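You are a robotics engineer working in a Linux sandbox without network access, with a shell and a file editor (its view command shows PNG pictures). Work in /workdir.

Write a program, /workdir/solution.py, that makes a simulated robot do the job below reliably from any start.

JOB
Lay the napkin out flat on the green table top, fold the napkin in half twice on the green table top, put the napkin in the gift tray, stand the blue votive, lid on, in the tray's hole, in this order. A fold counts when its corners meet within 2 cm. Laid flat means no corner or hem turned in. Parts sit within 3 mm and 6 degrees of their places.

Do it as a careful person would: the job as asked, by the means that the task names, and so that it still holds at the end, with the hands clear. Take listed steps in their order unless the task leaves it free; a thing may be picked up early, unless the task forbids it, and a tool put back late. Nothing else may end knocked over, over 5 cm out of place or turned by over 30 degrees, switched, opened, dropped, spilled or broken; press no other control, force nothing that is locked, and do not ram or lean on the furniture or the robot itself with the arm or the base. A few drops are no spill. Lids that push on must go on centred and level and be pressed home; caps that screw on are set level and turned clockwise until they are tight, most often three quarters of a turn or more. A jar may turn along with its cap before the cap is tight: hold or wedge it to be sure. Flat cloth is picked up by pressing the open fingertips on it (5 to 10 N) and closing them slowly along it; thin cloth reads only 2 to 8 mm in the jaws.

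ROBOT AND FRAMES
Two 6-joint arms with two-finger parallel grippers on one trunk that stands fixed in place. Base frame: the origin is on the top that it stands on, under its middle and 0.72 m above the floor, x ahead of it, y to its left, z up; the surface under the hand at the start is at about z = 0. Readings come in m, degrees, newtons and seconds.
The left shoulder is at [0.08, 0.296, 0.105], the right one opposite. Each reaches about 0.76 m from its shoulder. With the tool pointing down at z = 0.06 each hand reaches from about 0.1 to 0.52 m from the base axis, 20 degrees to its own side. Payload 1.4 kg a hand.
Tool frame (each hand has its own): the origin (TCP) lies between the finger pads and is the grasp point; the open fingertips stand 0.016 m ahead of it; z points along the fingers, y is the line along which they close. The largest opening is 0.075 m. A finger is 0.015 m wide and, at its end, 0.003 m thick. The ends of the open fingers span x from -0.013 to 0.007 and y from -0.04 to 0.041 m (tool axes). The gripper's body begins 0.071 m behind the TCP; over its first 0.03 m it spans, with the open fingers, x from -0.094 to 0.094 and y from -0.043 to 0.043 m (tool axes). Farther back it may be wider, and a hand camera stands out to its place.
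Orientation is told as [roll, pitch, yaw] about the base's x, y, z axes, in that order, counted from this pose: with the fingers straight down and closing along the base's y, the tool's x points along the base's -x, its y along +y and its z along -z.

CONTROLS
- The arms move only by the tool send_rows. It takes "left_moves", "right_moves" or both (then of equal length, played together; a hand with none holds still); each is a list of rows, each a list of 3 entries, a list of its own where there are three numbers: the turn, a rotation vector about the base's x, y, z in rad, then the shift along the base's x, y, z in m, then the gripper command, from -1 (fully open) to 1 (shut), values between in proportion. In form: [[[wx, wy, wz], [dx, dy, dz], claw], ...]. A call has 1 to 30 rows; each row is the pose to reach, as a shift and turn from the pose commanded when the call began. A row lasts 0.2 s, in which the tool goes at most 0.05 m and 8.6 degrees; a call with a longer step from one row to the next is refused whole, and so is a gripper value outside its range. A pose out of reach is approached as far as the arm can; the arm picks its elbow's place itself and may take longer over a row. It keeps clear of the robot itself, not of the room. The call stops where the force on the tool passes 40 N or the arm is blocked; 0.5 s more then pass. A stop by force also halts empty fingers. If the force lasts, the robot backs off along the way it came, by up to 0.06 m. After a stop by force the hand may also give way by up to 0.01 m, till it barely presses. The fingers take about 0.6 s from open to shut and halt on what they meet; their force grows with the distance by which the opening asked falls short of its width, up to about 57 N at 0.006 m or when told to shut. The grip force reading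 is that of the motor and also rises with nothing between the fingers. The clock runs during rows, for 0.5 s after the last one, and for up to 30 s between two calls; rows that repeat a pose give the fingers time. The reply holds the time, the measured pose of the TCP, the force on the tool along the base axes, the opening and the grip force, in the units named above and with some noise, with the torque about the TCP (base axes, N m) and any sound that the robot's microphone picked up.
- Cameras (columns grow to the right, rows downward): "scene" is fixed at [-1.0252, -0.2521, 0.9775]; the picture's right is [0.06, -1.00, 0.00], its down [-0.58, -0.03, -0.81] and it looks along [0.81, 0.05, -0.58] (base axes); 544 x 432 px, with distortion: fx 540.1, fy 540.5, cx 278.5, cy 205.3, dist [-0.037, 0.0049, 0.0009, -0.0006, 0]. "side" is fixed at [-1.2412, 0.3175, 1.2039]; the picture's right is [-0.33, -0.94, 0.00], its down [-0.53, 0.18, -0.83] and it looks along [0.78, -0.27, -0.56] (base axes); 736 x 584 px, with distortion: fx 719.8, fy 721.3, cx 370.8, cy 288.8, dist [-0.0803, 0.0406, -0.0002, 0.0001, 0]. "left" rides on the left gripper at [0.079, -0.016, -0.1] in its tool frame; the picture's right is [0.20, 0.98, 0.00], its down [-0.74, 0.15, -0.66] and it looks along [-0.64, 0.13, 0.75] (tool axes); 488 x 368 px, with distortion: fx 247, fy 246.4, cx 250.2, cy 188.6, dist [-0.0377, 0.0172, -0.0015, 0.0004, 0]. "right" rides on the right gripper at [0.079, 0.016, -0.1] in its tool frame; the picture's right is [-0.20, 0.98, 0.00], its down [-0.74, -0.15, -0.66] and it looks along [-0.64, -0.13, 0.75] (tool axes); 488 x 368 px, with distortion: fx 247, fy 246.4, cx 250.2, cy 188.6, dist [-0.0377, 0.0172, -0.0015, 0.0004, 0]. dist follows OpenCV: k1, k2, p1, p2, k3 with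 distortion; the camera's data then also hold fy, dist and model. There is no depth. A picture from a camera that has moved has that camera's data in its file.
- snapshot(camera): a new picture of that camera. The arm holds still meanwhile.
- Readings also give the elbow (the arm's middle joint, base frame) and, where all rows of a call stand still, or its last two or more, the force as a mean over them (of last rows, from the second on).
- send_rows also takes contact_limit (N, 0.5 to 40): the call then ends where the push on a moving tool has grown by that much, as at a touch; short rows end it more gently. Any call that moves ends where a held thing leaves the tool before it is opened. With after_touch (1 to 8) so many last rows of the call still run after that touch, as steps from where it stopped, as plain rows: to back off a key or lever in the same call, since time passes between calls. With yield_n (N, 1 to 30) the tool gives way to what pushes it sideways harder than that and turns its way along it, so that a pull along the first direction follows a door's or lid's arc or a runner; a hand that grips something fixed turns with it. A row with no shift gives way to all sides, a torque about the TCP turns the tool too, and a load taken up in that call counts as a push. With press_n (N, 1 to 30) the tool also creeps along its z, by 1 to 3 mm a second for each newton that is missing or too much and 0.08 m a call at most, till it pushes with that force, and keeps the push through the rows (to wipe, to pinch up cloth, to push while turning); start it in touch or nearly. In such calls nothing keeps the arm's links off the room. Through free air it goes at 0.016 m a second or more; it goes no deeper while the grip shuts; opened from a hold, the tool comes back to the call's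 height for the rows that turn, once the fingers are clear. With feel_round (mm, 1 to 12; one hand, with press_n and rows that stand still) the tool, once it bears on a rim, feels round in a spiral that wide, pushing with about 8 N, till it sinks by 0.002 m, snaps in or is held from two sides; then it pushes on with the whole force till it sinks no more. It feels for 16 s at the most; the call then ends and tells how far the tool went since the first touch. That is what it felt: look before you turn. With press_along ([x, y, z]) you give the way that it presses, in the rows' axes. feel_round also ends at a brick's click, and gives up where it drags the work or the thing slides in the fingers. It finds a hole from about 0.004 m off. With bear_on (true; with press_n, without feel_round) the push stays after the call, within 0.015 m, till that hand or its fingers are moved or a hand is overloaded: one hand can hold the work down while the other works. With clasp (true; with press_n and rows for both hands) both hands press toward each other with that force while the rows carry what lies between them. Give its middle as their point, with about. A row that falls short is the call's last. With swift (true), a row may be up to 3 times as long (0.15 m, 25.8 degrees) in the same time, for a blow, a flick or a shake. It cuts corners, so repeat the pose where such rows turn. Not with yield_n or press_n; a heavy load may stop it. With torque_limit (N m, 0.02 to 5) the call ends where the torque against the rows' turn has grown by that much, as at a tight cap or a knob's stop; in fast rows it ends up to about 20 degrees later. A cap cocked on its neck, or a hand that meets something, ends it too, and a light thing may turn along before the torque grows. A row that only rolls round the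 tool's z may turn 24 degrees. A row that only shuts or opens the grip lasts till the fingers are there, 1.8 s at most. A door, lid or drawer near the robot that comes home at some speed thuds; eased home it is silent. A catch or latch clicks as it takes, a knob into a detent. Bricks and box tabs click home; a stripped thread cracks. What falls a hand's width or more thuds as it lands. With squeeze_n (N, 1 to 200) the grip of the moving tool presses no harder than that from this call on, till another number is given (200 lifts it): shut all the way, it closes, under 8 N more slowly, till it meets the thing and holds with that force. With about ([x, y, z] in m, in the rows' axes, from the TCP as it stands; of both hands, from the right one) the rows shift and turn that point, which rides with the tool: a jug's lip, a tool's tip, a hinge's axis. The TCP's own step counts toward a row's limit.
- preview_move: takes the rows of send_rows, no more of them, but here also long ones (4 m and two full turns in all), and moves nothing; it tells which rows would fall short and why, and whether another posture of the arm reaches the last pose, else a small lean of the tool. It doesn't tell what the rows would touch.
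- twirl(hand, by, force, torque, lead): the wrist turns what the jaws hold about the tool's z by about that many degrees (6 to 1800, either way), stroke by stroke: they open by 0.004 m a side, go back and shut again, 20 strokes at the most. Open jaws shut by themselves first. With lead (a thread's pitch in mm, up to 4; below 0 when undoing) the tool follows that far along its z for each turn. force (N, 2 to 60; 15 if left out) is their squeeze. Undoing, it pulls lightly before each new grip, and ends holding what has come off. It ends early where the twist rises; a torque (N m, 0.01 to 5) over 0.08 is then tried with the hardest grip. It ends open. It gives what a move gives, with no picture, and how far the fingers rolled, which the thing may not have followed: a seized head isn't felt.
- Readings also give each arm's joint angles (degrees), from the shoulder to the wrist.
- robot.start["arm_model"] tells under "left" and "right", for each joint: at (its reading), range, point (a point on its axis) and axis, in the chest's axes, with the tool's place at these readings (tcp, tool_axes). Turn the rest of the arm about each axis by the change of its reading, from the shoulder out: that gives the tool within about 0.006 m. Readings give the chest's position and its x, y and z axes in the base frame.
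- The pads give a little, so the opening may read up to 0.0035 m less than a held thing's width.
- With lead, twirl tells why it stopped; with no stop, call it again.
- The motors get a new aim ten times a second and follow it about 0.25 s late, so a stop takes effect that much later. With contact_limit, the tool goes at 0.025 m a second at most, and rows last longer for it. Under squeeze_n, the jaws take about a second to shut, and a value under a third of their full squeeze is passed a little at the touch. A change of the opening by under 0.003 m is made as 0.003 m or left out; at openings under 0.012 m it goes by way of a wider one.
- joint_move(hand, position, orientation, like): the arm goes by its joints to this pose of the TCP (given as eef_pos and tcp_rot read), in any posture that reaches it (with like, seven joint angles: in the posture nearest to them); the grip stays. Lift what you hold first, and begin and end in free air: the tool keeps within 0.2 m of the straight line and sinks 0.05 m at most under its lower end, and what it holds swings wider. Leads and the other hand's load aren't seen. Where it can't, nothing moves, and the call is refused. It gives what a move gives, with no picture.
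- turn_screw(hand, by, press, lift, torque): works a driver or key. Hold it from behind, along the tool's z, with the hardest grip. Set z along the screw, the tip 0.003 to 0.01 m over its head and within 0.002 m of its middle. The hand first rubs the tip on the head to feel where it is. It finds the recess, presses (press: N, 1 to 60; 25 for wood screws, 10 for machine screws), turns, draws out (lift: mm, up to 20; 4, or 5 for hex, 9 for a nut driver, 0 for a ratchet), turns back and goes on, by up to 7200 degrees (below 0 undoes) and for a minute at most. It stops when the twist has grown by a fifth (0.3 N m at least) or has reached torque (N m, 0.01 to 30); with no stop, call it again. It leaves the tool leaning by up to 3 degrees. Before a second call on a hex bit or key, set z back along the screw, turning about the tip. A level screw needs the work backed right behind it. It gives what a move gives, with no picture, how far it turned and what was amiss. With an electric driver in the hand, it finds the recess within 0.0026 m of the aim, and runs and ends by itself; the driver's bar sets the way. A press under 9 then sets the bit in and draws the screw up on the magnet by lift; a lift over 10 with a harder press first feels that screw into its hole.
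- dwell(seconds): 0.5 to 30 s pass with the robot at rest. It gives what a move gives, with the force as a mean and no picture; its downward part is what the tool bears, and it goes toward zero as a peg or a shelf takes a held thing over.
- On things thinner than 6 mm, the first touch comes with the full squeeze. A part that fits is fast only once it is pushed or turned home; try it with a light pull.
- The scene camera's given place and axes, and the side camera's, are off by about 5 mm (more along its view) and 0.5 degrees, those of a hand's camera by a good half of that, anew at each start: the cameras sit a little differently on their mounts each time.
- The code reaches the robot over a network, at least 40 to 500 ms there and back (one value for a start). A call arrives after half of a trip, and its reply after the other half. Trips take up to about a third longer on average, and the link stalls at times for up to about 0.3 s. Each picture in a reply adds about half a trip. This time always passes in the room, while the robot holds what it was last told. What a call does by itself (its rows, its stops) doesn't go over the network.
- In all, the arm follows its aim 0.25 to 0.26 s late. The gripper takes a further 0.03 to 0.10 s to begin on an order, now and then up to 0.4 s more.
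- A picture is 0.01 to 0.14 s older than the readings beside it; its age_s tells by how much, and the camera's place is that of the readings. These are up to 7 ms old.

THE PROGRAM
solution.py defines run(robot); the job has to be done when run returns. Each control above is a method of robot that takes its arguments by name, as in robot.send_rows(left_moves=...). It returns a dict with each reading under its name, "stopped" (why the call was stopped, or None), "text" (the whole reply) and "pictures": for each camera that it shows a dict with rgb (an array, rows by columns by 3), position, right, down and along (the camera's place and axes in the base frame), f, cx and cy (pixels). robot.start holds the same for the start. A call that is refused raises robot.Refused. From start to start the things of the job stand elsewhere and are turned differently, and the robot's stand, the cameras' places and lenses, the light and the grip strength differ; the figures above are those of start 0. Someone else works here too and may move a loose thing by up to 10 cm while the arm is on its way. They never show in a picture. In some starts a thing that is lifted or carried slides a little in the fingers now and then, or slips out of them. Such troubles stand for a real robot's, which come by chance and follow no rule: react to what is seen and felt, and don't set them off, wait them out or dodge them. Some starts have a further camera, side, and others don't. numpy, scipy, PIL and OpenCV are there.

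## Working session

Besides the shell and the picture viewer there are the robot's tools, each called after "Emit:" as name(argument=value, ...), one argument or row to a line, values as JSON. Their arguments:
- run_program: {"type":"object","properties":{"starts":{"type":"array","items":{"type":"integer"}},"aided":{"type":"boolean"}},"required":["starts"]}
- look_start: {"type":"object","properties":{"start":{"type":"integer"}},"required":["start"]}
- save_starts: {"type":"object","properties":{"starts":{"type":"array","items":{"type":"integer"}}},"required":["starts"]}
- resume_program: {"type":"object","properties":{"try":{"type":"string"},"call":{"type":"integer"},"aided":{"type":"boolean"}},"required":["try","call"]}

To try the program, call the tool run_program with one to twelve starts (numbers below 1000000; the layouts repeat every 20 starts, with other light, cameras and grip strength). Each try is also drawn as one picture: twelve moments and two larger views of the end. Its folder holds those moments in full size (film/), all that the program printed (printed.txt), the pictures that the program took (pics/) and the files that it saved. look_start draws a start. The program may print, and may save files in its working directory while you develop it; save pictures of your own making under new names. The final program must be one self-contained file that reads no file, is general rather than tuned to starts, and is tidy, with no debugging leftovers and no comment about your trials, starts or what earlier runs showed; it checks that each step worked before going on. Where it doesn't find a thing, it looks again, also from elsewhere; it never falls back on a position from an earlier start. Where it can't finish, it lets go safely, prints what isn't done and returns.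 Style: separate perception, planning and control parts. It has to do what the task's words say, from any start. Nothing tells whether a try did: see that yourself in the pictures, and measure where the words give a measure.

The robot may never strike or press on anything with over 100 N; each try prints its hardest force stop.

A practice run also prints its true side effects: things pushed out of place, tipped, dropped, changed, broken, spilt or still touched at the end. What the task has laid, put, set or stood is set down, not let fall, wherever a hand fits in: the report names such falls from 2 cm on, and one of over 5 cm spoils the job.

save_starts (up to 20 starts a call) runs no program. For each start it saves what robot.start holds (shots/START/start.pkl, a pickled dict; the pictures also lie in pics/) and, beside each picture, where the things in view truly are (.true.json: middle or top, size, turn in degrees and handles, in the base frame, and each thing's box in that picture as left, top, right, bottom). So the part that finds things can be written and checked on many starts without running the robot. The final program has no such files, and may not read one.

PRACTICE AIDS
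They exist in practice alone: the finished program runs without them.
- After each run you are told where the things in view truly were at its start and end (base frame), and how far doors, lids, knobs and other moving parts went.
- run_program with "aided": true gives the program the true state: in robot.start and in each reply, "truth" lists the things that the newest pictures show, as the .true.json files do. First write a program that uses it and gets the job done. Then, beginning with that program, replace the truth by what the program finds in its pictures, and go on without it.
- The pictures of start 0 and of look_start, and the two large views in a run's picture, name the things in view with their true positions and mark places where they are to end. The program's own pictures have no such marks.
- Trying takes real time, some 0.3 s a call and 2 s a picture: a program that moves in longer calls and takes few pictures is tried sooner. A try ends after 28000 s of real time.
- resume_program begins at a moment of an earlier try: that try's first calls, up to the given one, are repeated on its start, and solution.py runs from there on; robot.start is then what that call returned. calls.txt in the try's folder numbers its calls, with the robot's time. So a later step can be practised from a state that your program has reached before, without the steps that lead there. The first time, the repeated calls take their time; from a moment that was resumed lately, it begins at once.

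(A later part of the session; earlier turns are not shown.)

```bash
cd /workdir && cat src/i_cloth.py src/j_grip.py src/k_flatplan.py
```

```text
SIDE = 0.30                              # the napkin
STRIPE_PERIOD, STRIPE_WIDTH = 0.0375, 0.0094


class TopView:
    """A picture laid onto a level plane, one cell a millimetre; x runs along the columns."""

    CELL = 0.001

    def __init__(self, view, centre, reach, z=0.001):
        self.view, self.z = view, z
        self.origin = np.asarray(centre[:2], float) - reach
        steps = np.arange(0, 2 * reach, self.CELL)
        self.points = np.dstack(np.meshgrid(steps + self.origin[0], steps + self.origin[1], [z]))
        self.pixels = view.project(self.points).astype(np.float32)
        self.seen = view.shows(self.pixels)
        self.red, self.blue, self.light = (self.layer(x) for x in (view.colours.red, view.colours.blue, view.colours.light))

    def layer(self, image):
        return cv2.remap(image, self.pixels, None, cv2.INTER_LINEAR)

    def at(self, layer, xy):
        return sample_at(layer.astype(np.float32, copy=False), (np.asarray(xy) - self.origin) / self.CELL)

    def outline(self, mask):
        """The mask's outer contours, anticlockwise, with points a millimetre apart."""
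        loops = []
        for contour in cv2.findContours(mask.astype(np.uint8), cv2.RETR_EXTERNAL, cv2.CHAIN_APPROX_NONE)[0]:
            if len(contour) > 40:
                points = ndimage.gaussian_filter1d(contour[::-1, 0] * self.CELL + self.origin, 1.2, axis=0, mode="wrap")
                arc = np.r_[0, np.cumsum(np.linalg.norm(np.diff(points, axis=0), axis=1))]
                even = np.arange(0, arc[-1], self.CELL)
                loops.append(np.c_[np.interp(even, arc, points[:, 0]), np.interp(even, arc, points[:, 1])])
        return loops


class Corner:
    """A pointed place of the cloth's outline. `sides` are the directions of its two edges, the
    cloth lying to the left of the first; `score` tells how much it looks like a corner of the napkin."""

    def __init__(self, point, sides, score, hem, hemmed_side, eye):
        self.point, self.sides, self.score = point, sides, score
        self.hem, self.hemmed_side = hem, hemmed_side     # white hem or not; the side that the stripes run along
        self.eye = eye

    @property
    def inward(self):
        return unit(self.sides.sum(0))


class ClothView(TopView):
    """The napkin in one picture."""

    def __init__(self, view, centre, reach, open_table, z=0.001):
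        super().__init__(view, centre, reach, z)
        self.seen &= open_table(self.points, view.place)
        self._mend_clipping()
        orange = (self.red > 0.5) & (self.blue > -0.45 * self.red) & self.seen
        orange = cv2.morphologyEx(orange.astype(np.uint8), cv2.MORPH_OPEN, np.ones((3, 3), np.uint8))
        near = cv2.distanceTransform(1 - orange, cv2.DIST_L2, 3) < 0.016 / self.CELL
        self.cloth = ndimage.binary_opening((self.red > 0.135) & near & self.seen, iterations=2)
        self.table = self.seen & (self.red < 0.135)
        self.area = self.cloth.sum() * self.CELL ** 2

    def _mend_clipping(self):
        """Where the picture clips, white stripes lose their hue, and glare on the table looks like them."""
        level = self.layer(self.view.colours.brightest)
        disc = cv2.getStructuringElement(cv2.MORPH_ELLIPSE, (17, 17))
        glare = cv2.morphologyEx(((level > 226) & (self.red < 0.3)).astype(np.uint8), cv2.MORPH_OPEN, disc)
        glare = ndimage.binary_dilation(glare, iterations=6) & (self.red < 0.3)
        self.red = np.where(glare, 0.0, np.maximum(self.red, 0.25 * np.clip((level - 226) / 20, 0, 1))).astype(np.float32)

    def edge_line(self, points):
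        """A point and the direction of the line through a piece of outline, and how far the piece strays from it."""
        along = unit(points[-1] - points[0])
        outward, steps = np.array([along[1], -along[0]]), np.arange(-0.005, 0.0041, 0.0005)
        points = points + half_way(self.at(self.red, points[:, None] + steps[:, None] * outward), steps)[:, None] * outward
        middle = points.mean(0)
        direction = np.linalg.svd(points - middle, full_matrices=False)[2][0]
        direction *= np.sign(direction @ along)
        return middle, direction, float(np.std((points - middle) @ [-direction[1], direction[0]]))

    def corners(self):
        found = []
        for loop in self.outline(self.cloth):
            ahead, behind = np.roll(loop, -11, 0) - loop, np.roll(loop, 11, 0) - loop
            angle = (np.arctan2(behind[:, 1], behind[:, 0]) - np.arctan2(ahead[:, 1], ahead[:, 0])) % (2 * np.pi)
            for i in np.nonzero((angle == ndimage.minimum_filter1d(angle, 21, mode="wrap")) & (angle < np.radians(135)))[0]:
                around = np.roll(loop, 30 - i, 0)[:61]
                outside = loop[i] + 0.006 * np.array([heading(a) for a in np.linspace(0, 6.28, 12)])
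                if len(around) == 61 and self.at(self.seen, outside).min() > 0.5:
                    found.append(self._judge(around))
        return sorted(found, key=lambda c: -c.score)

    def _judge(self, around):
        """The corner at the middle of 61 points of outline."""
        (a, first, stray_a), (b, second, stray_b) = self.edge_line(around[35:50]), self.edge_line(around[11:26])
        sides, apex = np.array([first, -second]), around[30]
        angle = (bearing(sides[1]) - bearing(sides[0])) % (2 * np.pi)
        point = apex
        if np.radians(50) < angle < np.radians(140):
            point = a + first * np.linalg.solve(np.c_[first, second], b - a)[0]
        blunt = max((apex - point) @ unit(sides.sum(0)) - 0.003, 0.0)
        if blunt > 0.003:
            point = apex
        steps = np.arange(0.003, 0.046, 0.0015)
        u, v = np.meshgrid(steps, steps, indexing="ij")
        patch = point + u[..., None] * sides[0] + v[..., None] * sides[1]
        red = self.at(self.red, patch)
        whiteness = np.clip((np.percentile(red, 75) * 0.93 - red) / 0.36, 0, 1)
        weight = np.exp(-(u * u + v * v) / (2 * 0.02 ** 2)) * self.at(self.seen, patch)
        missing = np.average(red < 0.135, weights=weight + 1e-9)
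        fits = []
        for hemmed_side, depth in enumerate((v, u)):
            for hem in (True, False):
                phase = wrap((depth if hem else -depth) - STRIPE_WIDTH / 2, STRIPE_PERIOD)
                phase = np.where(hem | (depth > STRIPE_WIDTH), phase, 1.0)
                white = np.clip((STRIPE_WIDTH / 2 - np.abs(phase)) / 0.004 + 0.5, 0, 1)
                fits.append((np.average(np.abs(white - whiteness), weights=weight + 1e-9), hem, hemmed_side))
        misfit, hem, hemmed_side = min(fits)
        faults = np.array([(angle - np.pi / 2) / np.radians(14), blunt / 0.002, max(stray_a, stray_b) / 0.0009,
                           misfit / 0.2, missing / 0.2])
        corner = Corner(point, sides, float(1 / (1 + 0.25 * faults @ faults) ** 2), hem, hemmed_side, self.view.place)
        corner.faults = faults
        return corner


class ClothMap:
    """The napkin as several pictures show it together."""

    def __init__(self, centre, reach, open_table):
        self.centre, self.reach, self.open_table = centre, reach, open_table
        self.views = []

    def add(self, view):
        latest = ClothView(view, self.centre, self.reach, self.open_table)
        self.views.append(latest)
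        self.table = np.any([v.table for v in self.views], axis=0)
        self.cloth = np.any([v.cloth for v in self.views], axis=0) & ~self.table
        if self.cloth.any():
            self.cloth &= largest_part(ndimage.binary_dilation(self.cloth, iterations=25))
        self.points = latest.points[self.cloth]
        self.area = self.cloth.sum() * latest.CELL ** 2

    def unseen_rim(self):
        """Points next to the cloth that no picture has shown yet."""
        grid = self.views[0]
        rim = ndimage.binary_dilation(self.cloth, iterations=10) & ~np.any([v.seen for v in self.views], axis=0)
        points = grid.points[rim]
        return points[self.open_table(points, np.array([0.2, 0.0, 1.0]))]

    def corners(self):
        """All pictures' corners, best first, each only once."""
        kept = []
        for corner in sorted((c for v in self.views for c in v.corners()), key=lambda c: -c.score):
            if all(np.linalg.norm(corner.point - k.point) > 0.014 for k in kept):
                kept.append(corner)
        return kept

    def edge_from(self, corner, side):
        """The outline from a corner on, along one of its sides, for as long as it leads away from it."""
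        loops = self.views[0].outline(self.cloth)
        if not loops:
            return np.zeros((0, 2))
        loop = min(loops, key=lambda points: np.linalg.norm(points - corner.point, axis=1).min())[::1 - 2 * side]
        points = np.roll(loop, -np.argmin(np.linalg.norm(loop - corner.point, axis=1)), 0)[:340]
        distance = np.linalg.norm(points - corner.point, axis=1)
        astray = np.nonzero((np.maximum.accumulate(distance) > distance + 0.006)
                            | (distance < 0.8 * np.arange(len(points)) * TopView.CELL - 0.012))[0]
        return points[:astray[0]] if len(astray) else points

    def rectangle(self):
        """The smallest rectangle round the cloth: its corners, anticlockwise, and the share that the cloth fills."""
        box = cv2.boxPoints(cv2.minAreaRect(self.points[:, :2].astype(np.float32) * 1000)).astype(float) / 1000
        box = box[np.argsort([bearing(p - box.mean(0)) for p in box])]
        return box, self.area / np.prod(np.linalg.norm(box[1:3] - box[:2], axis=1) + TopView.CELL)
YAWS = np.radians(np.arange(0, 360, 15))


def turned(vectors, angle):
    return vectors @ turn(UP * angle)[:2, :2].T


class Hold:
    """A place to pinch the cloth: the point where two edges meet, and the edges' inward normals.
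    `line` is the direction in which the cloth will be pulled taut from there."""

    OPENING = 0.036

    def __init__(self, point, inward, line, margin=0.010, corner=None):
        self.point, self.inward, self.line, self.margin, self.corner = np.array(point[:2]), inward, line, margin, corner
        self.normals = np.array([heading(inward - np.pi / 4), heading(inward + np.pi / 4)])

    @classmethod
    def at_corner(cls, corner, line):
        return cls(corner.point, bearing(corner.inward), line, corner=corner)

    def moved(self, point, angle):
        return Hold(point, self.inward + angle, self.line + angle, self.margin)

    def gather(self, yaw):
        """How the hand moves while it shuts, so that neither finger pulls at the rest of the cloth."""
        closing = np.stack([-np.sin(yaw), np.cos(yaw)], -1)
        return self.OPENING / 2 * np.abs(closing @ self.normals.T) @ self.normals

    def open_place(self, yaw):
        return self.point + self.margin * self.normals.sum(0) + self.gather(yaw)

    def shut_place(self, yaw):
        return self.open_place(yaw) + self.gather(yaw)


class Grips:
    """The postures in which a hand has both fingertips on the table at a hold, cheapest first."""

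    LEANS = np.radians([0, 8, -8, 16, -16, 24, -24, 31, -31, 38, -38, 45, -45])

    def __init__(self, arm, hold, yaws, neighbour=None):
        index, leans = (x.ravel() for x in np.meshgrid(np.arange(len(yaws)), self.LEANS))
        axes = turn(yaws[index, None] * UP) @ TOOL_DOWN @ turn(leans[:, None] * [0.0, 1.0, 0.0])
        q, reached = arm.reach(np.c_[hold.open_place(yaws[index]), np.full(len(index), 0.004)], axes)
        clearance = arm.clearance(q, neighbour)
        costs = (leans / np.radians(35)) ** 2 + 0.3 * (q[:, 5] / np.radians(100)) ** 4 + 20 * np.maximum(0.01 - clearance, 0)
        order = [i for i in np.argsort(costs) if reached[i] and clearance[i] > 0]
        self.q, self.axes, self.index, self.costs = q[order], axes[order], index[order], costs[order]

    def by_yaw(self, count):
        """For each yaw, the least cost and the grip that has it."""
        costs, choice = np.full(count, np.inf), np.zeros(count, int)
        costs[self.index[::-1]], choice[self.index[::-1]] = self.costs[::-1], np.arange(len(self.q))[::-1]
        return costs, choice


def paired_grips(arms, grips, count):
    """For each two yaws (left, right): the least cost of grips that leave room between the arms, and these grips."""
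    left, right = grips["left"], grips["right"]
    costs, choice = np.full((count, count), np.inf), np.zeros((count, count, 2), int)
    if len(left.q) and len(right.q):
        radii, a, b = arms["left"].chain.ball_radius, arms["left"].balls(left.q), arms["right"].balls(right.q)
        apart = cdist(a.reshape(-1, 3), b.reshape(-1, 3)).reshape(len(a), len(radii), len(b), len(radii))
        room = (apart - radii[:, None, None] - radii).min((1, 3)) - Arm.NEIGHBOUR_MARGIN
        total = np.where(room > 0.004, left.costs[:, None] + right.costs + 15 * np.maximum(0.025 - room, 0), np.inf)
        i, j = np.unravel_index(np.argsort(-total, axis=None), total.shape)
        costs[left.index[i], right.index[j]], choice[left.index[i], right.index[j]] = total[i, j], np.c_[i, j]
    return costs, choice


class Carry:
    """Grips that take the cloth at `holds` and lay it down at `goals`, each hand turning with it.
    `cost` is infinite if there are none."""

    TWIST_COST = 0.25        # for a hand that turns one step more or less than the cloth

    def __init__(self, arms, holds, goals):
        self.holds, self.goals, count = holds, goals, len(YAWS)
        turns = {h: goals[h].inward - holds[h].inward for h in holds}
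        take = {h: Grips(arms[h], holds[h], YAWS) for h in holds}
        lay = {h: Grips(arms[h], goals[h], YAWS + turns[h]) for h in holds}
        if len(holds) == 2:
            (take_costs, take_choice), (lay_costs, lay_choice) = (paired_grips(arms, g, count) for g in (take, lay))
            hands = HANDS
        else:
            hands = tuple(holds)
            (take_costs, take_choice), (lay_costs, lay_choice) = (g[hands[0]].by_yaw(count) for g in (take, lay))
        for axis, hand in enumerate(hands):
            start, end = arms[hand].facing(holds[hand].point), arms[hand].facing(goals[hand].point)
            wound_up = np.abs(wrap(YAWS - start) + turns[hand] + start - end) > np.radians(170)
            np.moveaxis(take_costs, axis, 0)[wound_up] = np.inf
        twists = list(itertools.product((0, -1, 1, -2, 2), repeat=len(hands)))
        totals = np.array([take_costs + np.roll(lay_costs, np.negative(t), range(len(hands))) + self.TWIST_COST * np.dot(t, t)
                           for t in twists])
        twist, *first = np.unravel_index(np.argmin(totals), totals.shape)
        self.cost = float(totals.min())
        if np.isfinite(self.cost):
            last = (np.array(first) + twists[twist]) % count
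            self.take = {h: take[h].q[i] for h, i in zip(hands, np.atleast_1d(take_choice[tuple(first)]))}
            self.lay = {h: lay[h].axes[i] for h, i in zip(hands, np.atleast_1d(lay_choice[tuple(last)]))}
NEAR_EDGE, FAR_EDGE = 0.064, 0.366       # the flat napkin's edges, between the mast and the sill


class Spread:
    """Two holds on one edge, the cloth lying to the left of the way from the first to the second. They are
    surely `width` apart on the cloth, and at most `widest`. `promise` tells how much spreading them will do."""

    def __init__(self, first, second, width, widest, promise):
        self.first, self.second, self.width, self.widest, self.promise = first, second, width, widest, promise
        self.carry = self.edge = None

    def plan(self, arms):
        """Chooses the hands, and with them whether the held edge is laid down near or far."""
        line = bearing(self.second.point - self.first.point)
        for hands, edge, laid_line in ((HANDS, NEAR_EDGE, -np.pi / 2), (HANDS[::-1], FAR_EDGE, np.pi / 2)):
            swing = wrap(laid_line - line)
            if abs(swing) < np.radians(115):
                holds = dict(zip(hands, (self.first, self.second)))
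                goals = {h: hold.moved([edge, SIGN[h] * self.widest / 2], swing + wrap(line + back - hold.line))
                         for (h, hold), back in zip(holds.items(), (0.0, np.pi))}
                carry = Carry(arms, holds, goals)
                if np.isfinite(carry.cost) and (self.carry is None or carry.cost < self.carry.cost):
                    self.carry, self.edge = carry, edge
        return self.promise / (1 + 0.03 * self.carry.cost) if self.carry else 0.0


def corner_pair_spreads(napkin, corners):
    """Spreads by two corners that may be neighbours."""
    for a, b in itertools.permutations(corners, 2):
        apart = np.linalg.norm(b.point - a.point)
        if not 0.1 < apart < SIDE + 0.015:
            continue
        edge = napkin.edge_from(a, 0)
        off = np.linalg.norm(edge - b.point, axis=1)
        traced = np.argmin(off) * TopView.CELL if len(edge) and off.min() < 0.01 else None
        stripes_agree = (a.hemmed_side, b.hemmed_side) == ((0, 1) if a.hem == b.hem else (1, 0))
        line = bearing(b.point - a.point)
        lines = bearing(a.sides[0]), bearing(b.sides[1])
        askew = max(abs(wrap(lines[0] - line)), abs(wrap(lines[1] - line - np.pi)))
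        if askew > np.radians(100) or not (stripes_agree or traced):
            continue
        whole = traced is not None and traced > SIDE - 0.02
        promise = (a.score * b.score) ** 0.3 * (1.5 if whole else 0.9) * (1.0 if stripes_agree else 0.55)
        width = SIDE if whole and stripes_agree else min(apart, SIDE)
        yield Spread(Hold.at_corner(a, lines[0]), Hold.at_corner(b, lines[1]), width, SIDE, promise / (1 + 0.15 * askew))


def edge_spreads(napkin, corners):
    """Spreads by a corner and a place farther along one of its edges: they bare the edge on its other side."""
    for corner, side in itertools.product(corners, (0, 1)):
        edge = napkin.edge_from(corner, side)
        distance = np.linalg.norm(edge - corner.point, axis=1)
        for width in (0.15, 0.185, 0.22, 0.26):
            i = np.argmax(distance > width) if len(edge) else 0
            if not 20 < i < len(edge) - 5:
                break
            line, tangent = bearing(edge[i] - corner.point), bearing(edge[i + 5] - edge[i - 20])
            sense = 1 - 2 * side
            bend = sense * wrap(line - bearing(corner.sides[side]))
            if np.radians(-15) < bend < np.radians(36):
                holds = Hold.at_corner(corner, line), Hold(edge[i], tangent + sense * 0.75 * np.pi, line + np.pi, 0.014)
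                promise = corner.score ** 0.6 * (0.55 + width) * (1 - (bend / np.radians(48)) ** 2)
                yield Spread(*holds[::sense], width, width, promise)


def best_spread(napkin, arms, least_promise):
    corners = [c for c in napkin.corners() if c.score > 0.2][:6]
    spreads = sorted([*corner_pair_spreads(napkin, corners), *edge_spreads(napkin, corners)], key=lambda s: -s.promise)
    best, best_worth = None, least_promise
    for spread in spreads[:10]:
        if spread.promise > best_worth:
            worth = spread.plan(arms)
            if worth > best_worth:
                best, best_worth = spread, worth
    return best


def best_streak(napkin, arms, tried):
    """The hand, hold and posture for picking the cloth up by one pointed place, not one that was `tried`."""
    options = []
    for corner in napkin.corners()[:6]:
        hold = Hold.at_corner(corner, bearing(corner.inward))
        stale = sum(np.linalg.norm(corner.point - point) < 0.02 for point in tried)
        for hand, arm in arms.items():
            grips = Grips(arm, hold, YAWS)
            if len(grips.q):
                options.append((0.05 * grips.costs[0] + stale - corner.score, hand, hold, grips.q[0]))
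    return min(options, key=lambda option: option[0])[1:] if options else None
```

```bash
cd /workdir && cat src/m_hands.py src/p_job.py lib/dev.py lib/exp.py lib/sv.py lib/hs.py lib/cview.py lib/fake.py
```

```text
class Hands:
    """What the hands do with cloth."""

    PINCH_PRESS, RELEASE_PRESS = 6, 3
    THINNEST = 0.0004

    def __init__(self, motion, eyes):
        self.motion, self.eyes = motion, eyes

    def park(self, hand):
        motion, arm = self.motion, self.motion.arms[hand]
        point = at_height(arm.chain.foot + [0.14, SIGN[hand] * 0.12], 0.16)
        if np.linalg.norm(motion.aim(hand)[0] - point) > 0.01:
            motion.travel(hand, arm.reach(point, arm.easy_axes(point, arm.facing(point))[None])[0][0], FULL_OPENING)

    def holds_cloth(self, hand):
        return self.THINNEST < self.motion.reading(hand, "opening") < 0.02

    def hover(self, hand, q, height=0.085):
        """Brings the open hand above where it is in posture q."""
        motion, arm = self.motion, self.motion.arms[hand]
        point, axes = arm.tip(q)
        above, miss = arm.follow(point + UP * height, axes, q, motion.balls(OTHER[hand]))
        return miss < 0.02 and not motion.travel(hand, above, FULL_OPENING, floor=height - 0.01)

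    def look_again(self, hand, hold):
        """The hold as the hand sees it from close by; None if the cloth is no longer there."""
        view = ClothView(self.eyes.picture(hand), hold.point, 0.08, self.eyes.open_table)
        near = [c for c in view.corners() if np.linalg.norm(c.point - hold.point) < 0.025] if hold.corner else []
        if near:
            corner = min(near, key=lambda c: np.linalg.norm(c.point - hold.point) - 0.02 * c.score)
            return Hold(corner.point, hold.inward, hold.line, hold.margin, corner)
        return None if view.at(view.table, [hold.point + 0.035 * heading(hold.inward)])[0] > 0.5 else hold

    def touch_down(self, places):
        self.motion.go({h: Move(at_height(p, -0.008)) for h, p in places.items()}, speed=0.025, contact_limit=4)

    def press(self, moves, force):
        """Plays the moves of fingers that stand on the table, keeping up their push."""
        self.motion.go({h: [Move(opening=self.motion.opening[h]), *m] for h, m in moves.items()},
                       least_rows=3, rest=1, press_n=force, press_along=[0, 0, -1])

    def pinch(self, hand, hold, q):
        """Pinches up the cloth; returns the hold as it was taken, or None."""
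        motion, axes = self.motion, self.motion.arms[hand].tip(q)[1]
        hold = self.look_again(hand, hold) if self.hover(hand, q) else None
        if hold is None:
            return None
        yaw = yaw_of(axes)
        start, end = hold.open_place(yaw), hold.shut_place(yaw)
        motion.go({hand: [Move(at_height(start, 0.045), axes, Hold.OPENING), Move(at_height(start, 0.009))]}, speed=0.12)
        self.touch_down({hand: start})
        z = motion.aim(hand)[0][2]
        self.press({hand: [Move(at_height((start + end) / 2, z), opening=Hold.OPENING / 2), Move(at_height(end, z), opening=0.0)]},
                   self.PINCH_PRESS)
        return hold if self.holds_cloth(hand) else None

    def unpinch(self, shifts):
        """Sets the shut fingers on the table and opens them there while the hands shift, which smooths the pinch out."""
        motion = self.motion
        self.touch_down({h: motion.aim(h)[0] for h in shifts})
        self.press({h: [Move(motion.aim(h)[0] + at_height(shift, 0.0) * share, opening=(Hold.OPENING + 0.004) * share)
                        for share in (0.5, 1.0)] for h, shift in shifts.items()}, self.RELEASE_PRESS)
        motion.go({h: Move(motion.aim(h)[0] + UP * 0.06) for h in shifts}, speed=0.12)

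    def put_down(self):
        """Lowers whatever the hands hold to the table and lets go."""
        motion = self.motion
        for hand in HANDS:
            if motion.opening[hand] < 0.02:
                point, axes = motion.aim(hand)
                low = np.array([np.clip(point[0], 0.13, 0.3), point[1], 0.01])
                if self.holds_cloth(hand):
                    motion.go({hand: Move(low, motion.arms[hand].easy_axes(low, yaw_of(axes)))})
                motion.go({hand: Move(opening=Hold.OPENING)}, least_rows=3)
                motion.go({hand: Move(motion.aim(hand)[0] + UP * 0.05)})

    def easy_move(self, hand, point, yaw):
        """A move to the point with a yaw as near to that one as the wrist allows."""
        arm, point = self.motion.arms[hand], np.array(point, float)
        facing = arm.facing(point)
        return Move(point, arm.easy_axes(point, facing + np.clip(wrap(yaw - facing), -1.8, 1.8)))

    def streak(self, hand, hold, q):
        """Hangs the cloth from one pinch and draws it out along the table."""
        self.park(OTHER[hand])
        if self.pinch(hand, hold, q):
            motion, sign = self.motion, SIGN[hand]
            point, axes = motion.aim(hand)
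            yaw = yaw_of(axes) - sign * np.pi / 2 - hold.inward
            way = [(-0.12, 0.46), (-0.08, 0.39), (0.1, 0.2), (0.27, 0.04), (0.32, 0.007)]
            moves = [self.easy_move(hand, [0.22, sign * y, z], yaw) for y, z in way]
            lift = self.easy_move(hand, at_height(point, 0.12), yaw_of(axes))
            if not (motion.go({hand: [lift, moves[0]]}, speed=0.22, rest=1) or motion.go({hand: moves[1:]}, speed=0.22)):
                self.unpinch({hand: np.zeros(2)})
                return True
        self.put_down()
        return False

    def pinch_both(self, carry):
        """Pinches at both holds, first with the hand that is out."""
        first = min(HANDS, key=lambda h: abs(self.motion.aim(h)[0][1]))
        self.park(OTHER[first])
        return all(self.pinch(h, carry.holds[h], carry.take[h]) for h in (first, OTHER[first]))

    def spread(self, spread):
        """Hangs the cloth from two pinches, draws it taut and lays it down."""
        if self.pinch_both(spread.carry) and self._hang_and_lay(spread):
            self.unpinch({h: -1.15 * goal.gather(yaw_of(spread.carry.lay[h])) for h, goal in spread.carry.goals.items()})
            return True
        self.put_down()
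        return False

    def _hang_and_lay(self, spread):
        motion, carry = self.motion, spread.carry
        points, yaws = ({h: part(motion.aim(h)) for h in HANDS} for part in (lambda a: a[0], lambda a: yaw_of(a[1])))
        ends = {h: carry.goals[h].shut_place(yaw_of(carry.lay[h])) for h in HANDS}
        turns = {h: carry.goals[h].inward - carry.holds[h].inward for h in HANDS}
        line, middle = (points["left"] - points["right"])[:2], (points["left"] + points["right"])[:2] / 2
        widest = ends["left"][1] - ends["right"][1] - 0.004
        gap = widest - (spread.widest - spread.width)
        hang = np.array([0.375 if spread.edge == NEAR_EDGE else 0.068, 0.0])
        height = 0.32 if spread.widest == SIDE else 0.36

        def both(centre, z, gap, done=1.0):
            across = gap / 2 * heading(np.pi / 2 + (1 - done) * wrap(bearing(line) - np.pi / 2))
            return {h: self.easy_move(h, at_height(centre + SIGN[h] * across, z), yaws[h] + done * turns[h]) for h in HANDS}

        def through(*stages, **options):
            return motion.go({h: [stage[h] for stage in stages] for h in HANDS}, **options)

        first_gap, over = min(np.linalg.norm(line), gap), np.array([0.21, 0.0])
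        if through({h: Move(points[h] + UP * 0.04) for h in HANDS}, both((2 * middle + over) / 3, 0.15, first_gap, 0.35),
                   both((middle + 2 * over) / 3, 0.25, (first_gap + gap) / 2, 0.7), both(over, height, gap), speed=0.2):
            return False
        if gap < widest - 0.002:
            through(both(over, height, widest), contact_limit=6)
            gap = min(motion.tip("left")[0][1] - motion.tip("right")[0][1] - 0.008, widest)
        ends = {h: np.array([ends[h][0], SIGN[h] * gap / 2]) for h in HANDS}
        start = both(hang, height, gap)
        return not (through(start, speed=0.15, rest=3) or through(
            {h: Move(at_height(start[h].point, 0.3)) for h in HANDS},
            {h: Move(at_height(0.95 * ends[h] + 0.05 * start[h].point[:2], 0.022), carry.lay[h]) for h in HANDS},
            {h: Move(at_height(ends[h], 0.008)) for h in HANDS}, speed=0.2))
class Job:
    """The steps of the job, each checked by looking."""

    def __init__(self, motion, eyes):
        self.motion, self.eyes = motion, eyes
        self.hands = Hands(motion, eyes)

    def survey(self, targets, least_views=1):
        """Looks at the napkin until its whole outline has been seen."""
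        napkin = ClothMap([0.2, 0.0], 0.4, self.eyes.open_table)
        hand = min(HANDS, key=lambda h: abs(self.motion.aim(h)[0][1] - targets[:, 1].mean()))
        for count in range(1, 5):
            self.hands.park(OTHER[hand])
            napkin.add(self.eyes.look(hand, targets))
            rim = napkin.unseen_rim()
            if napkin.area < 0.004:
                targets = disc_points([0.2, SIGN[hand] * 0.15], 0.25)
            elif len(rim) >= 60:
                targets = np.vstack([napkin.points[::len(napkin.points) // 8], rim[::len(rim) // 24]])
            elif count >= least_views:
                break
            if count < least_views or napkin.area < 0.004 or targets[:, 1].mean() * SIGN[hand] < -0.12:
                hand = OTHER[hand]
        return napkin

    @staticmethod
    def lies_flat(napkin):
        box, filled = napkin.rectangle()
        sides = np.linalg.norm(box - np.roll(box, 1, 0), axis=1)
        corners = [c.point for c in napkin.corners() if c.score > 0.35]
        return (filled > 0.93 and np.all(np.abs(sides - SIDE) < 0.014) and len(corners) >= 4
                and cdist(box, corners).min(1).max() < 0.016)

    def flatten(self):
        scene = ClothView(self.eyes.scene, [0.2, 0.0], 0.4, self.eyes.open_table, z=0.02)
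        napkin = self.survey(disc_points(scene.points[scene.cloth].mean(0), 0.15), least_views=2)
        tried = []
        for _ in range(self.ROUNDS):
            if self.lies_flat(napkin):
                return napkin
            spread = best_spread(napkin, self.motion.arms, 0.25)
            if spread:
                self.hands.spread(spread)
                targets = disc_points([0.21, 0.0], 0.19)
            else:
                hand, hold, q = best_streak(napkin, self.motion.arms, tried)
                tried = [] if self.hands.streak(hand, hold, q) else tried + [hold.point]
                targets = np.vstack([disc_points([0.22, SIGN[hand] * y], 0.1) for y in (0.0, 0.2)])
            napkin = self.survey(targets)
        return napkin
    ROUNDS = 4
import pickle, glob, numpy as np, builtins, time, copy
for f in sorted(glob.glob('/workdir/src/[a-y]_*.py')): exec(compile(open(f).read(),f,'exec'))
np.set_printoptions(precision=3,suppress=True,linewidth=170)
S0=pickle.load(open('/workdir/shots/0/start.pkl','rb'));MODEL=S0['arm_model']
R=np.radians
def log(*a,**k):
    with open('log.txt','a') as f: builtins.print(*a,file=f,**k)
def slim(r): return {k:v for k,v in r.items() if k not in('pictures','text','arm_model','truth')}
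class DevEyes(Eyes):
    """saves every prepared view"""
    def __init__(s,m,start): s.shots=[];s.tag='start';s.truth=start.get('truth');super().__init__(m,start)
    def picture(s,c):
        r=s.motion.robot.snapshot(camera=c);s.truth=r.get('truth');return s._prepare(c,r['pictures'][c])
    def _prepare(s,c,p):
        v=super()._prepare(c,p)
        rec=dict(cam=c,tag=s.tag,pic=p,truth=s.truth,state=slim(s.motion.reply),place=v.place,axes=v.axes,free=np.packbits(v.free),tint=v.colours.tint)
        with open('shots.pkl','ab') as f: pickle.dump(rec,f)
        v.index=len(s.shots);s.shots.append(1);return v
    def nap(s):
        for t in s.truth or []:
            if t['name']=='napkin':return t
def load_shots(run):
    out=[]
    with open(f'/workdir/runs/{run}/shots.pkl','rb') as f:
        while True:
            try: out.append(pickle.load(f))
            except EOFError: break
    return out[0] if isinstance(out[0],list) else out
def view_of(s):
    v=View(s['pic'])
    if 'place' in s:
        v.place,v.axes=s['place'],s['axes'];v.free=np.unpackbits(s['free'])[:v.free.size].reshape(v.free.shape)>0
    v.colours=Colours(v,s.get('tint'));return v
def truth_of(s,name='napkin'):
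    for t in s['truth'] or []:
        if t['name']==name:return t
def say(m,h,tag=''):
    L=m.reply;log(tag,h,L['clock'],'aim',m.aim(h)[0],'tip',m.tip(h)[0],'F',L[h+'_force'],'open',L[h+'_opening'],L[h+'_gripper_force'],(L['stopped'] or '')[:70])
"""development wrappers: logging of every step"""
from dev import *
import dev
L,Rr=HANDS
class Spy:
    def __init__(s,rb): s.rb=rb;s.start=rb.start;s.Refused=rb.Refused
    def __getattr__(s,k):
        f=getattr(s.rb,k)
        def g(**o):
            r=f(**o)
            st=r.get('stopped');short=[l for l in r.get('text','').split('\n') if 'short' in l or 'keep' in l or 'sound' in l.lower()]
            if (st and 'contact_limit' not in o) or short: log('   !',k,r.get('clock'),(st or '')[:160],[x[:200] for x in short])
            return r
        return g
def wrapm(obj,name,after,before=None):
    f=getattr(obj,name)
    def g(*a,**k):
        if before:before(*a,**k)
        r=f(*a,**k);after(r,*a,**k);return r
    setattr(obj,name,g)
def setup(robot,resume=None):
    st=robot.start;m=Motion(Spy(robot),MODEL)
    if st['clock']>0:
        K=pickle.load(open(f'/workdir/runs/{resume}/calib.pkl','rb'))
        for h in HANDS:
            o=m.reply[h+'_opening'];m.opening[h]=0 if o<.012 else o
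        e=DevEyes.__new__(DevEyes);e.motion=m;e.shots=[];e.tag='';e.truth=st.get('truth');e.tints,room,e.calibration=K
        e.cameras=e.calibration.cameras;e.room=Room(room.table_back,[a.chain.foot for a in m.arms.values()])
        for h,a in e.calibration.arms.items():m.arms[h].offset,m.arms[h].base,m.arms[h].room=a.offset,a.base,e.room
        e.calibration.arms=m.arms
    else: e=DevEyes(m,st)
    J=Job(m,e);H=J.hands;n=[0];clock=lambda:m.reply['clock']
    def pre(*a,**k): e.tag=f's{n[0]}';n[0]+=1
    def sv(M,*a,**k):
        pickle.dump((e.tints,e.room,e.calibration),open('calib.pkl','wb'));T=e.nap();cs=M.corners();out=[]
        for c in cs:
            t=None
            if T:
                P=np.array(T['own_corners']);G=c.eye+(P-c.eye)*((c.eye[2]-.001)/(c.eye[2]-P[:,2:]));d=np.linalg.norm(G[:,:2]-c.point,axis=1)
                if d.min()<.012:t=int(d.argmin())
            if c.score>.2 or t is not None:out.append(f"{c.score:.2f}{'W' if c.hem else 'O'}{c.hemmed_side}:{t}")
        box,fill=M.rectangle() if M.area>.004 else (np.zeros((4,2)),0)
        log('SURVEY',e.tag,clock(),'views',len(M.views),'area %.2f fill %.2f'%(M.area/.09,fill),np.linalg.norm(box[1:3]-box[:2],axis=1),T and T['lies_open'],*out);e.tag='close'
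    wrapm(J,'survey',sv,pre)
    wrapm(H,'look_again',lambda r,h,hold:log('   close',h,r and (1000*(r.point-hold.point)).round(1),r and r.corner and round(r.corner.score,2)))
    wrapm(H,'touch_down',lambda r,P:log('   touch',{h:(1000*m.tip(h)[0][2]).round(1).item() for h in P}))
    def pl(r,h,hold,q):
        ax=m.arms[h].tip(q)[1];log('  pinch',h,clock(),hold.point,'lean %.0f rel %.0f'%(np.degrees(np.arcsin(ax[2,0])),np.degrees(wrap(yaw_of(ax)+np.pi/2-hold.inward,np.pi))),'tip',m.tip(h)[0],m.reply[h+'_opening'],'OK' if r else 'FAIL')
    wrapm(H,'pinch',pl)
    wrapm(H,'spread',lambda r,s:log(' spread done',r,clock()),lambda s:log('SPREAD promise %.2f width %.3f-%.3f edge %.2f cost %.2f'%(s.promise,s.width,s.widest,s.edge,s.carry.cost)))
    wrapm(H,'streak',lambda r,*a:log(' streak done',r,clock()),lambda h,hold,q:log('STREAK',h,round(hold.corner.score,2)))
    def gl(r,goals,*a,**k):
        if r and 'contact_limit' not in k:log('   go:',r[:60],{h:m.aim(h)[0] for h in goals})
        if k.get('contact_limit')==6:log('   stretch',bool(r),m.tip(L)[0]-m.tip(Rr)[0],m.reply['left_force'],m.reply['right_force'])
    wrapm(m,'go',gl);wrapm(m,'travel',lambda r,h,*a,**k:r and log('   travel:',h,r[:60]))
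    return J
"""sv.py RUNPREFIX starts : sheet of the surveys"""
import sys;sys.path.insert(0,'/workdir/lib')
from cview import *
run=sys.argv[1];ims=[];lab=[];rows=[]
for n in sys.argv[2].split(','):
    S=load_shots(f'{run}_start{n}');tags=[]
    for s in S:
        if s['tag'] not in tags+['start','close','hang']:tags.append(s['tag'])
    row=[]
    for t in tags:
        ss=[s for s in S if s['tag']==t];M=ClothMap([.2,0],.36,FE.open_table)
        for s in ss:M.add(view_of(s))
        cv=max(M.views,key=lambda v:v.area)
        row.append((draw_cloth(cv,M.corners(),truth_of(ss[-1]),sc=.62,box=[.02,.41,-.28,.28]),f'{n} {t}'))
    rows.append(row)
W=max(map(len,rows))
for r in rows:
    r+=[(np.zeros_like(r[0][0]),'')]*(W-len(r));ims+=[a for a,_ in r];lab+=[b for _,b in r]
sheet(ims,'/workdir/view/a.png',W,lab)
import sys;sys.path.insert(0,'/workdir/lib')
from cview import *
ims=[];lab=[]
for run in sys.argv[1].split(','):
  ss=[s for s in load_shots(run) if s['tag'] in sys.argv[2].split(',')]
  ims+=[cv2.resize(s['pic']['rgb'][:290,90:400],None,fx=.8,fy=.8) for s in ss];lab+=[f"{run[-2:]} {i} {s['tag']}" for i,s in enumerate(ss)]
sheet(ims,'/workdir/view/a.png',int(sys.argv[3]),lab)
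from dev import *
from draw import sheet
class FakeEyes(Eyes):
    def __init__(s,dy=0):
        class Rb: start=S0
        s.motion=Motion(Rb,MODEL);s.calibration=type('K',(),dict(extent=np.array([-.052,.446,-1.005+dy,.366+dy])))
FE=FakeEyes()
def draw_cloth(cv,corners=(),T=None,sc=1.0,box=None,txt=True):
    im=cv.layer(cv.view.rgb).copy();im[~cv.seen]//=2
    im=cv2.resize(im,None,fx=sc,fy=sc,interpolation=cv2.INTER_CUBIC)
    im=np.ascontiguousarray(im.transpose(1,0,2)[::-1,::-1]);N=im.shape[0]
    def px(p): q=(np.asarray(p[:2])-cv.origin)/cv.CELL*sc;return (int(N-1-q[1]),int(N-1-q[0]))
    for c in corners:
        col=(255,255,0) if c.score>.5 else (0,255,255) if c.score>.25 else (90,90,90)
        for k,s in enumerate(c.sides): cv2.line(im,px(c.point),px(c.point+s*.02),(0,0,0) if k==c.hemmed_side and c.score>.25 else col,1,cv2.LINE_AA)
        if c.score>.1 and txt: cv2.putText(im,f"{c.score:.2f}{'W' if c.hem else 'O'}",tuple(np.add(px(c.point-c.inward*.016),[-20,4]).tolist()),0,.38,col,1,cv2.LINE_AA)
    if T:
        for k,p in enumerate(T['own_corners']):
            p=np.array(p);e=cv.view.place;g=e+(p-e)*(e[2]-cv.z)/(e[2]-p[2]);q=px(g);cv2.circle(im,q,2,(0,0,255),-1);cv2.putText(im,f'{k}'+(f'^{p[2]*1000:.0f}' if p[2]>.005 else ''),(q[0]+4,q[1]-3),0,.38,(0,0,255),1,cv2.LINE_AA)
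    if box is not None:
        a,b=px([box[1],box[3]]),px([box[0],box[2]]);im=im[max(a[1],0):b[1],max(a[0],0):b[0]]
    return im
"""kinematic stand-in for the robot: checks rows and returns saved pictures"""
from dev import *
class Fake:
    class Refused(Exception):pass
    def __init__(s,n=0):
        s.start=pickle.load(open(f'/workdir/shots/{n}/start.pkl','rb'));s.m=Motion(s,MODEL);s.r=slim(s.start);s.q={h:s.m.read_joints(h) for h in HANDS};s.worst=1
        s.cams={h:HandCamera(View(s.start['pictures'][h]),*s.m.arms[h].chain.pose(s.q[h])) for h in HANDS}
        for a in s.m.arms.values():a.room=Room(3,[])if 0 else Room(3,[np.array([5,5.])])
    def send_rows(s,left_moves=None,right_moves=None,**o):
        for h,rows in(('left',left_moves),('right',right_moves)):
            if not rows:continue
            a=s.m.arms[h];p0,r0=a.chain.pose(s.q[h]);pp,pr=p0,r0;assert len(rows)<=30
            for w,d,c in rows:
                p,r=p0+d,turn(w)@r0;assert np.linalg.norm(p-pp)<.05 and np.linalg.norm(turn_vector(r@pr.T))<R(8.6);pp,pr=p,r
                for _ in range(8):
                    pos,ax,pts,sp,_b=a.chain.state(s.q[h]);J=np.vstack([np.cross(sp,pos-pts).T,sp.T]);s.q[h]=s.q[h]+np.linalg.lstsq(J,np.r_[p-pos,turn_vector(r@ax.T)],rcond=1e-3)[0]
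                if 'contact_limit' in o and a.tip(s.q[h])[0][2]<.003:break
            s.r[h+'_eef_pos']=list(a.chain.pose(s.q[h])[0]);s.r[h+'_joint angles']=list(np.insert(np.degrees(s.q[h]),2,0));s.r[h+'_opening']=max((1-c)/2*.075,.0015)
        s.r['clock']=round(s.r['clock']+.2*len(left_moves or right_moves)+.7,1);s.r['stopped']='touch' if 'contact_limit' in o else None
        return dict(s.r)
    def snapshot(s,camera):
        p=dict(s.start['pictures'][camera])
        if camera in HANDS:
            pos,ax=s.m.arms[camera].chain.pose(s.q[camera]);c=s.cams[camera];p['position']=pos+ax@c.place;p['right'],p['down'],p['along']=c.axes@ax.T
            v=View(p);u=np.dstack(np.meshgrid(np.arange(488.),np.arange(368.)));P=v.on_level(u.reshape(-1,2)).reshape(368,488,3)
            img=np.zeros((368,488,3),np.uint8)+np.uint8([150,140,135]);img[(P[...,0]>-.052)&(P[...,0]<.446)&(P[...,1]>-1.005)&(P[...,1]<.366)]=[140,158,138]
            cen,ang=s.napkin;Q=(P[...,:2]-cen)@np.array([heading(ang),heading(ang+np.pi/2)]).T+.15;ins=np.all((Q>0)&(Q<.3),-1)
            img[ins]=[200,105,80];img[ins&(Q[...,0]%.0375<.0094)]=[225,205,190];p['rgb']=cv2.GaussianBlur(img,(0,0),.8)
        return dict(pictures={camera:p})
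    napkin=(np.array([.207,0]),.0)
def verbose(m):
    old=m.go
    def go(goals,speed=.18,least_rows=1,**o):
        P,miss=m.plan(goals,speed,least_rows)
        if miss>.004:
            print('MISS',round(miss,3))
            for i in range(0,len(next(iter(P.values()))) if miss>.012 else 0,3):
                print('  ',*[f"{h[0]} {m.arms[h].tip(P[h][i][0])[0]} {np.degrees(P[h][i][0]).round()} {m.arms[h].clearance(P[h][i][0],m.arms[OTHER[h]].balls(P[OTHER[h]][i][0]) if OTHER[h] in P else m.balls(OTHER[h])):.3f}" for h in P])
        return old(goals,speed,least_rows,**o)
    m.go=go
```

Emit:
run_program(
  starts=[0,1,2,3,4,5],
  aided=true,
)

```text
start 0: the program ran to its end; ended at 240 s after 95 calls; force stops 0; side effects: none; picture: runs/013_start0/film.png
truly, at the start (base frame, m): napkin middle [0.152, -0.068, 0.019], its own corners [[0.138, 0.032, 0.001], [0.22, -0.03, 0.001], [0.109, -0.098, 0.022], [0.199, -0.034, 0.025]], 21% lying open; gift tray top [0.21, -0.707, 0.005], turned 90.0 degrees; votive candle middle [0.038, -0.537, 0.027], turned 33.0 degrees; votive lid middle [0.008, -0.628, 0.015], turned 96.0 degrees; gift tray middle [0.21, -0.67, 0.014], turned -90.0 degrees; door lever middle [0.472, 0.561, 0.301], turned to -0.0 degrees (shut 0.0, open 40.0)
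truly, at the end (base frame, m): napkin middle [0.174, -0.016, 0.008], its own corners [[0.301, -0.141, 0.004], [0.05, -0.148, 0.019], [0.138, 0.072, 0.002], [0.237, 0.107, 0.001]], 59% lying open; green table top top [0.198, -0.32, 0.0], turned 90.0 degrees; gift tray top [0.21, -0.707, 0.005], turned 90.0 degrees; votive candle middle [0.038, -0.537, 0.027], turned 33.0 degrees; votive lid middle [0.008, -0.628, 0.015], turned 96.0 degrees; gift tray middle [0.21, -0.67, 0.014], turned -90.0 degrees
truly, parts that move: door lever turns from 0 (shut) to 40 (open) degrees: -0 at the start, -0 to -0 on the way, -0 at the end

start 1: the program ran to its end; ended at 222 s after 96 calls; force stops 0; side effects: none; picture: runs/013_start1/film.png
truly, at the start (base frame, m): napkin middle [0.144, -0.031, 0.021], its own corners [[0.123, 0.062, 0.001], [0.207, 0.008, 0.002], [0.047, -0.11, 0.001], [0.143, 0.007, 0.045]], 20% lying open; gift tray top [0.21, -0.707, 0.005], turned 90.0 degrees; votive candle middle [0.014, -0.458, 0.027], turned -133.0 degrees; votive lid middle [0.032, -0.668, 0.015], turned 144.0 degrees; gift tray middle [0.21, -0.67, 0.014], turned -90.0 degrees; door lever middle [0.472, 0.561, 0.301], turned to -0.0 degrees (shut 0.0, open 40.0)
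truly, at the end (base frame, m): napkin middle [0.223, 0.009, 0.005], its own corners [[0.147, 0.132, 0.007], [0.081, -0.138, 0.012], [0.387, -0.127, 0.001], [0.37, 0.135, 0.008]], 79% lying open; green table top top [0.198, -0.32, 0.0], turned 90.0 degrees; gift tray top [0.21, -0.707, 0.005], turned 90.0 degrees; votive candle middle [0.014, -0.458, 0.027], turned -133.0 degrees; votive lid middle [0.032, -0.668, 0.015], turned 144.0 degrees; door lever middle [0.472, 0.561, 0.301], turned to -0.0 degrees (shut 0.0, open 40.0)
truly, parts that move: door lever turns from 0 (shut) to 40 (open) degrees: -0 at the start, -0 to -0 on the way, -0 at the end

start 2: the program ran to its end; ended at 197 s after 96 calls; force stops 0; side effects: none; picture: runs/013_start2/film.png
truly, at the start (base frame, m): napkin middle [0.128, -0.011, 0.017], its own corners [[0.082, 0.069, 0.001], [0.177, 0.042, 0.006], [0.096, -0.086, 0.018], [0.124, 0.049, 0.047]], 21% lying open; green table top top [0.198, -0.32, 0.0], turned 90.0 degrees; gift tray top [0.21, -0.707, 0.005], turned 90.0 degrees; votive candle middle [0.02, -0.573, 0.027], turned -45.0 degrees; votive lid middle [0.023, -0.671, 0.015], turned -4.0 degrees; gift tray middle [0.21, -0.67, 0.014], turned -90.0 degrees; door lever middle [0.472, 0.561, 0.301], turned to -0.0 degrees (shut 0.0, open 40.0)
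truly, at the end (base frame, m): napkin middle [0.199, 0.03, 0.006], its own corners [[0.076, 0.13, 0.005], [0.315, 0.171, 0.002], [0.336, -0.097, 0.001], [0.081, -0.112, 0.001]], 73% lying open; gift tray top [0.21, -0.707, 0.005], turned 90.0 degrees; votive candle middle [0.02, -0.573, 0.027], turned -45.0 degrees; votive lid middle [0.023, -0.671, 0.015], turned -4.0 degrees; gift tray middle [0.21, -0.67, 0.014], turned -90.0 degrees
truly, parts that move: door lever turns from 0 (shut) to 40 (open) degrees: -0 at the start, -0 to -0 on the way, -0 at the end

start 3: the program ran to its end; ended at 130 s after 62 calls; force stops 0; side effects: none; picture: runs/013_start3/film.png
truly, at the start (base frame, m): napkin middle [0.196, -0.052, 0.017], its own corners [[0.194, 0.058, 0.001], [0.266, -0.012, 0.001], [0.155, -0.088, 0.021], [0.281, -0.066, 0.001]], 24% lying open; green table top top [0.198, -0.32, 0.0], turned 90.0 degrees; gift tray top [0.21, -0.707, 0.005], turned 90.0 degrees; votive candle middle [0.023, -0.599, 0.027], turned -101.0 degrees; votive lid middle [0.05, -0.79, 0.015], turned -76.0 degrees; gift tray middle [0.21, -0.67, 0.014], turned -90.0 degrees; door lever middle [0.472, 0.561, 0.301], turned to -0.0 degrees (shut 0.0, open 40.0)
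truly, at the end (base frame, m): napkin middle [0.302, -0.051, 0.01], its own corners [[0.372, 0.118, 0.001], [0.226, -0.043, 0.002], [0.293, -0.091, 0.001], [0.192, -0.01, 0.001]], 32% lying open; green table top top [0.198, -0.32, 0.0], turned 90.0 degrees; gift tray top [0.21, -0.707, 0.005], turned 90.0 degrees; votive candle middle [0.023, -0.599, 0.027], turned -101.0 degrees; votive lid middle [0.05, -0.79, 0.015], turned -76.0 degrees; gift tray middle [0.21, -0.67, 0.014], turned -90.0 degrees
truly, parts that move: door lever turns from 0 (shut) to 40 (open) degrees: -0 at the start, -0 to -0 on the way, -0 at the end

start 4: the program ran to its end; ended at 234 s after 97 calls; force stops 0; side effects: none; picture: runs/013_start4/film.png
truly, at the start (base frame, m): napkin middle [0.128, -0.039, 0.018], its own corners [[0.075, 0.053, 0.001], [0.171, 0.023, 0.004], [0.099, -0.104, 0.029], [0.119, 0.004, 0.044]], 22% lying open; green table top top [0.199, -0.32, 0.0], turned 90.0 degrees; gift tray top [0.21, -0.707, 0.005], turned 90.0 degrees; votive candle middle [0.012, -0.444, 0.027], turned 179.0 degrees; votive lid middle [0.015, -0.761, 0.015], turned 158.0 degrees; gift tray middle [0.21, -0.67, 0.014], turned -90.0 degrees; door lever middle [0.472, 0.561, 0.301], turned to -0.0 degrees (shut 0.0, open 40.0)
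truly, at the end (base frame, m): napkin middle [0.192, 0.017, 0.003], its own corners [[0.34, -0.126, 0.014], [0.061, -0.133, 0.001], [0.033, 0.136, 0.001], [0.334, 0.176, 0.005]], 89% lying open; green table top top [0.199, -0.32, 0.0], turned 90.0 degrees; gift tray top [0.21, -0.707, 0.005], turned 90.0 degrees; votive candle middle [0.012, -0.444, 0.027], turned 179.0 degrees; votive lid middle [0.015, -0.761, 0.015], turned 158.0 degrees; door lever middle [0.472, 0.561, 0.301], turned to -0.0 degrees (shut 0.0, open 40.0)
truly, parts that move: door lever turns from 0 (shut) to 40 (open) degrees: -0 at the start, -0 to -0 on the way, -0 at the end

start 5: the program ran to its end; ended at 135 s after 61 calls; force stops 0; side effects: none; picture: runs/013_start5/film.png
truly, at the start (base frame, m): napkin middle [0.185, -0.069, 0.019], its own corners [[0.143, 0.013, 0.001], [0.228, -0.009, 0.01], [0.179, -0.124, 0.02], [0.195, -0.022, 0.042]], 21% lying open; gift tray top [0.21, -0.707, 0.005], turned 90.0 degrees; votive candle middle [0.012, -0.487, 0.027], turned -153.0 degrees; votive lid middle [0.031, -0.639, 0.015], turned 115.0 degrees; gift tray middle [0.21, -0.67, 0.014], turned -90.0 degrees; door lever middle [0.472, 0.561, 0.301], turned to -0.0 degrees (shut 0.0, open 40.0)
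truly, at the end (base frame, m): napkin middle [0.165, -0.049, 0.009], its own corners [[0.185, -0.119, 0.007], [0.348, -0.018, 0.001], [0.074, 0.098, 0.001], [0.112, -0.12, 0.001]], 49% lying open; gift tray top [0.21, -0.707, 0.005], turned 90.0 degrees; votive candle middle [0.012, -0.487, 0.027], turned -153.0 degrees; votive lid middle [0.031, -0.639, 0.015], turned 115.0 degrees; door lever middle [0.472, 0.561, 0.301], turned to -0.0 degrees (shut 0.0, open 40.0)
truly, parts that move: door lever turns from 0 (shut) to 40 (open) degrees: -0 at the start, -0 to -0 on the way, -0 at the end
```

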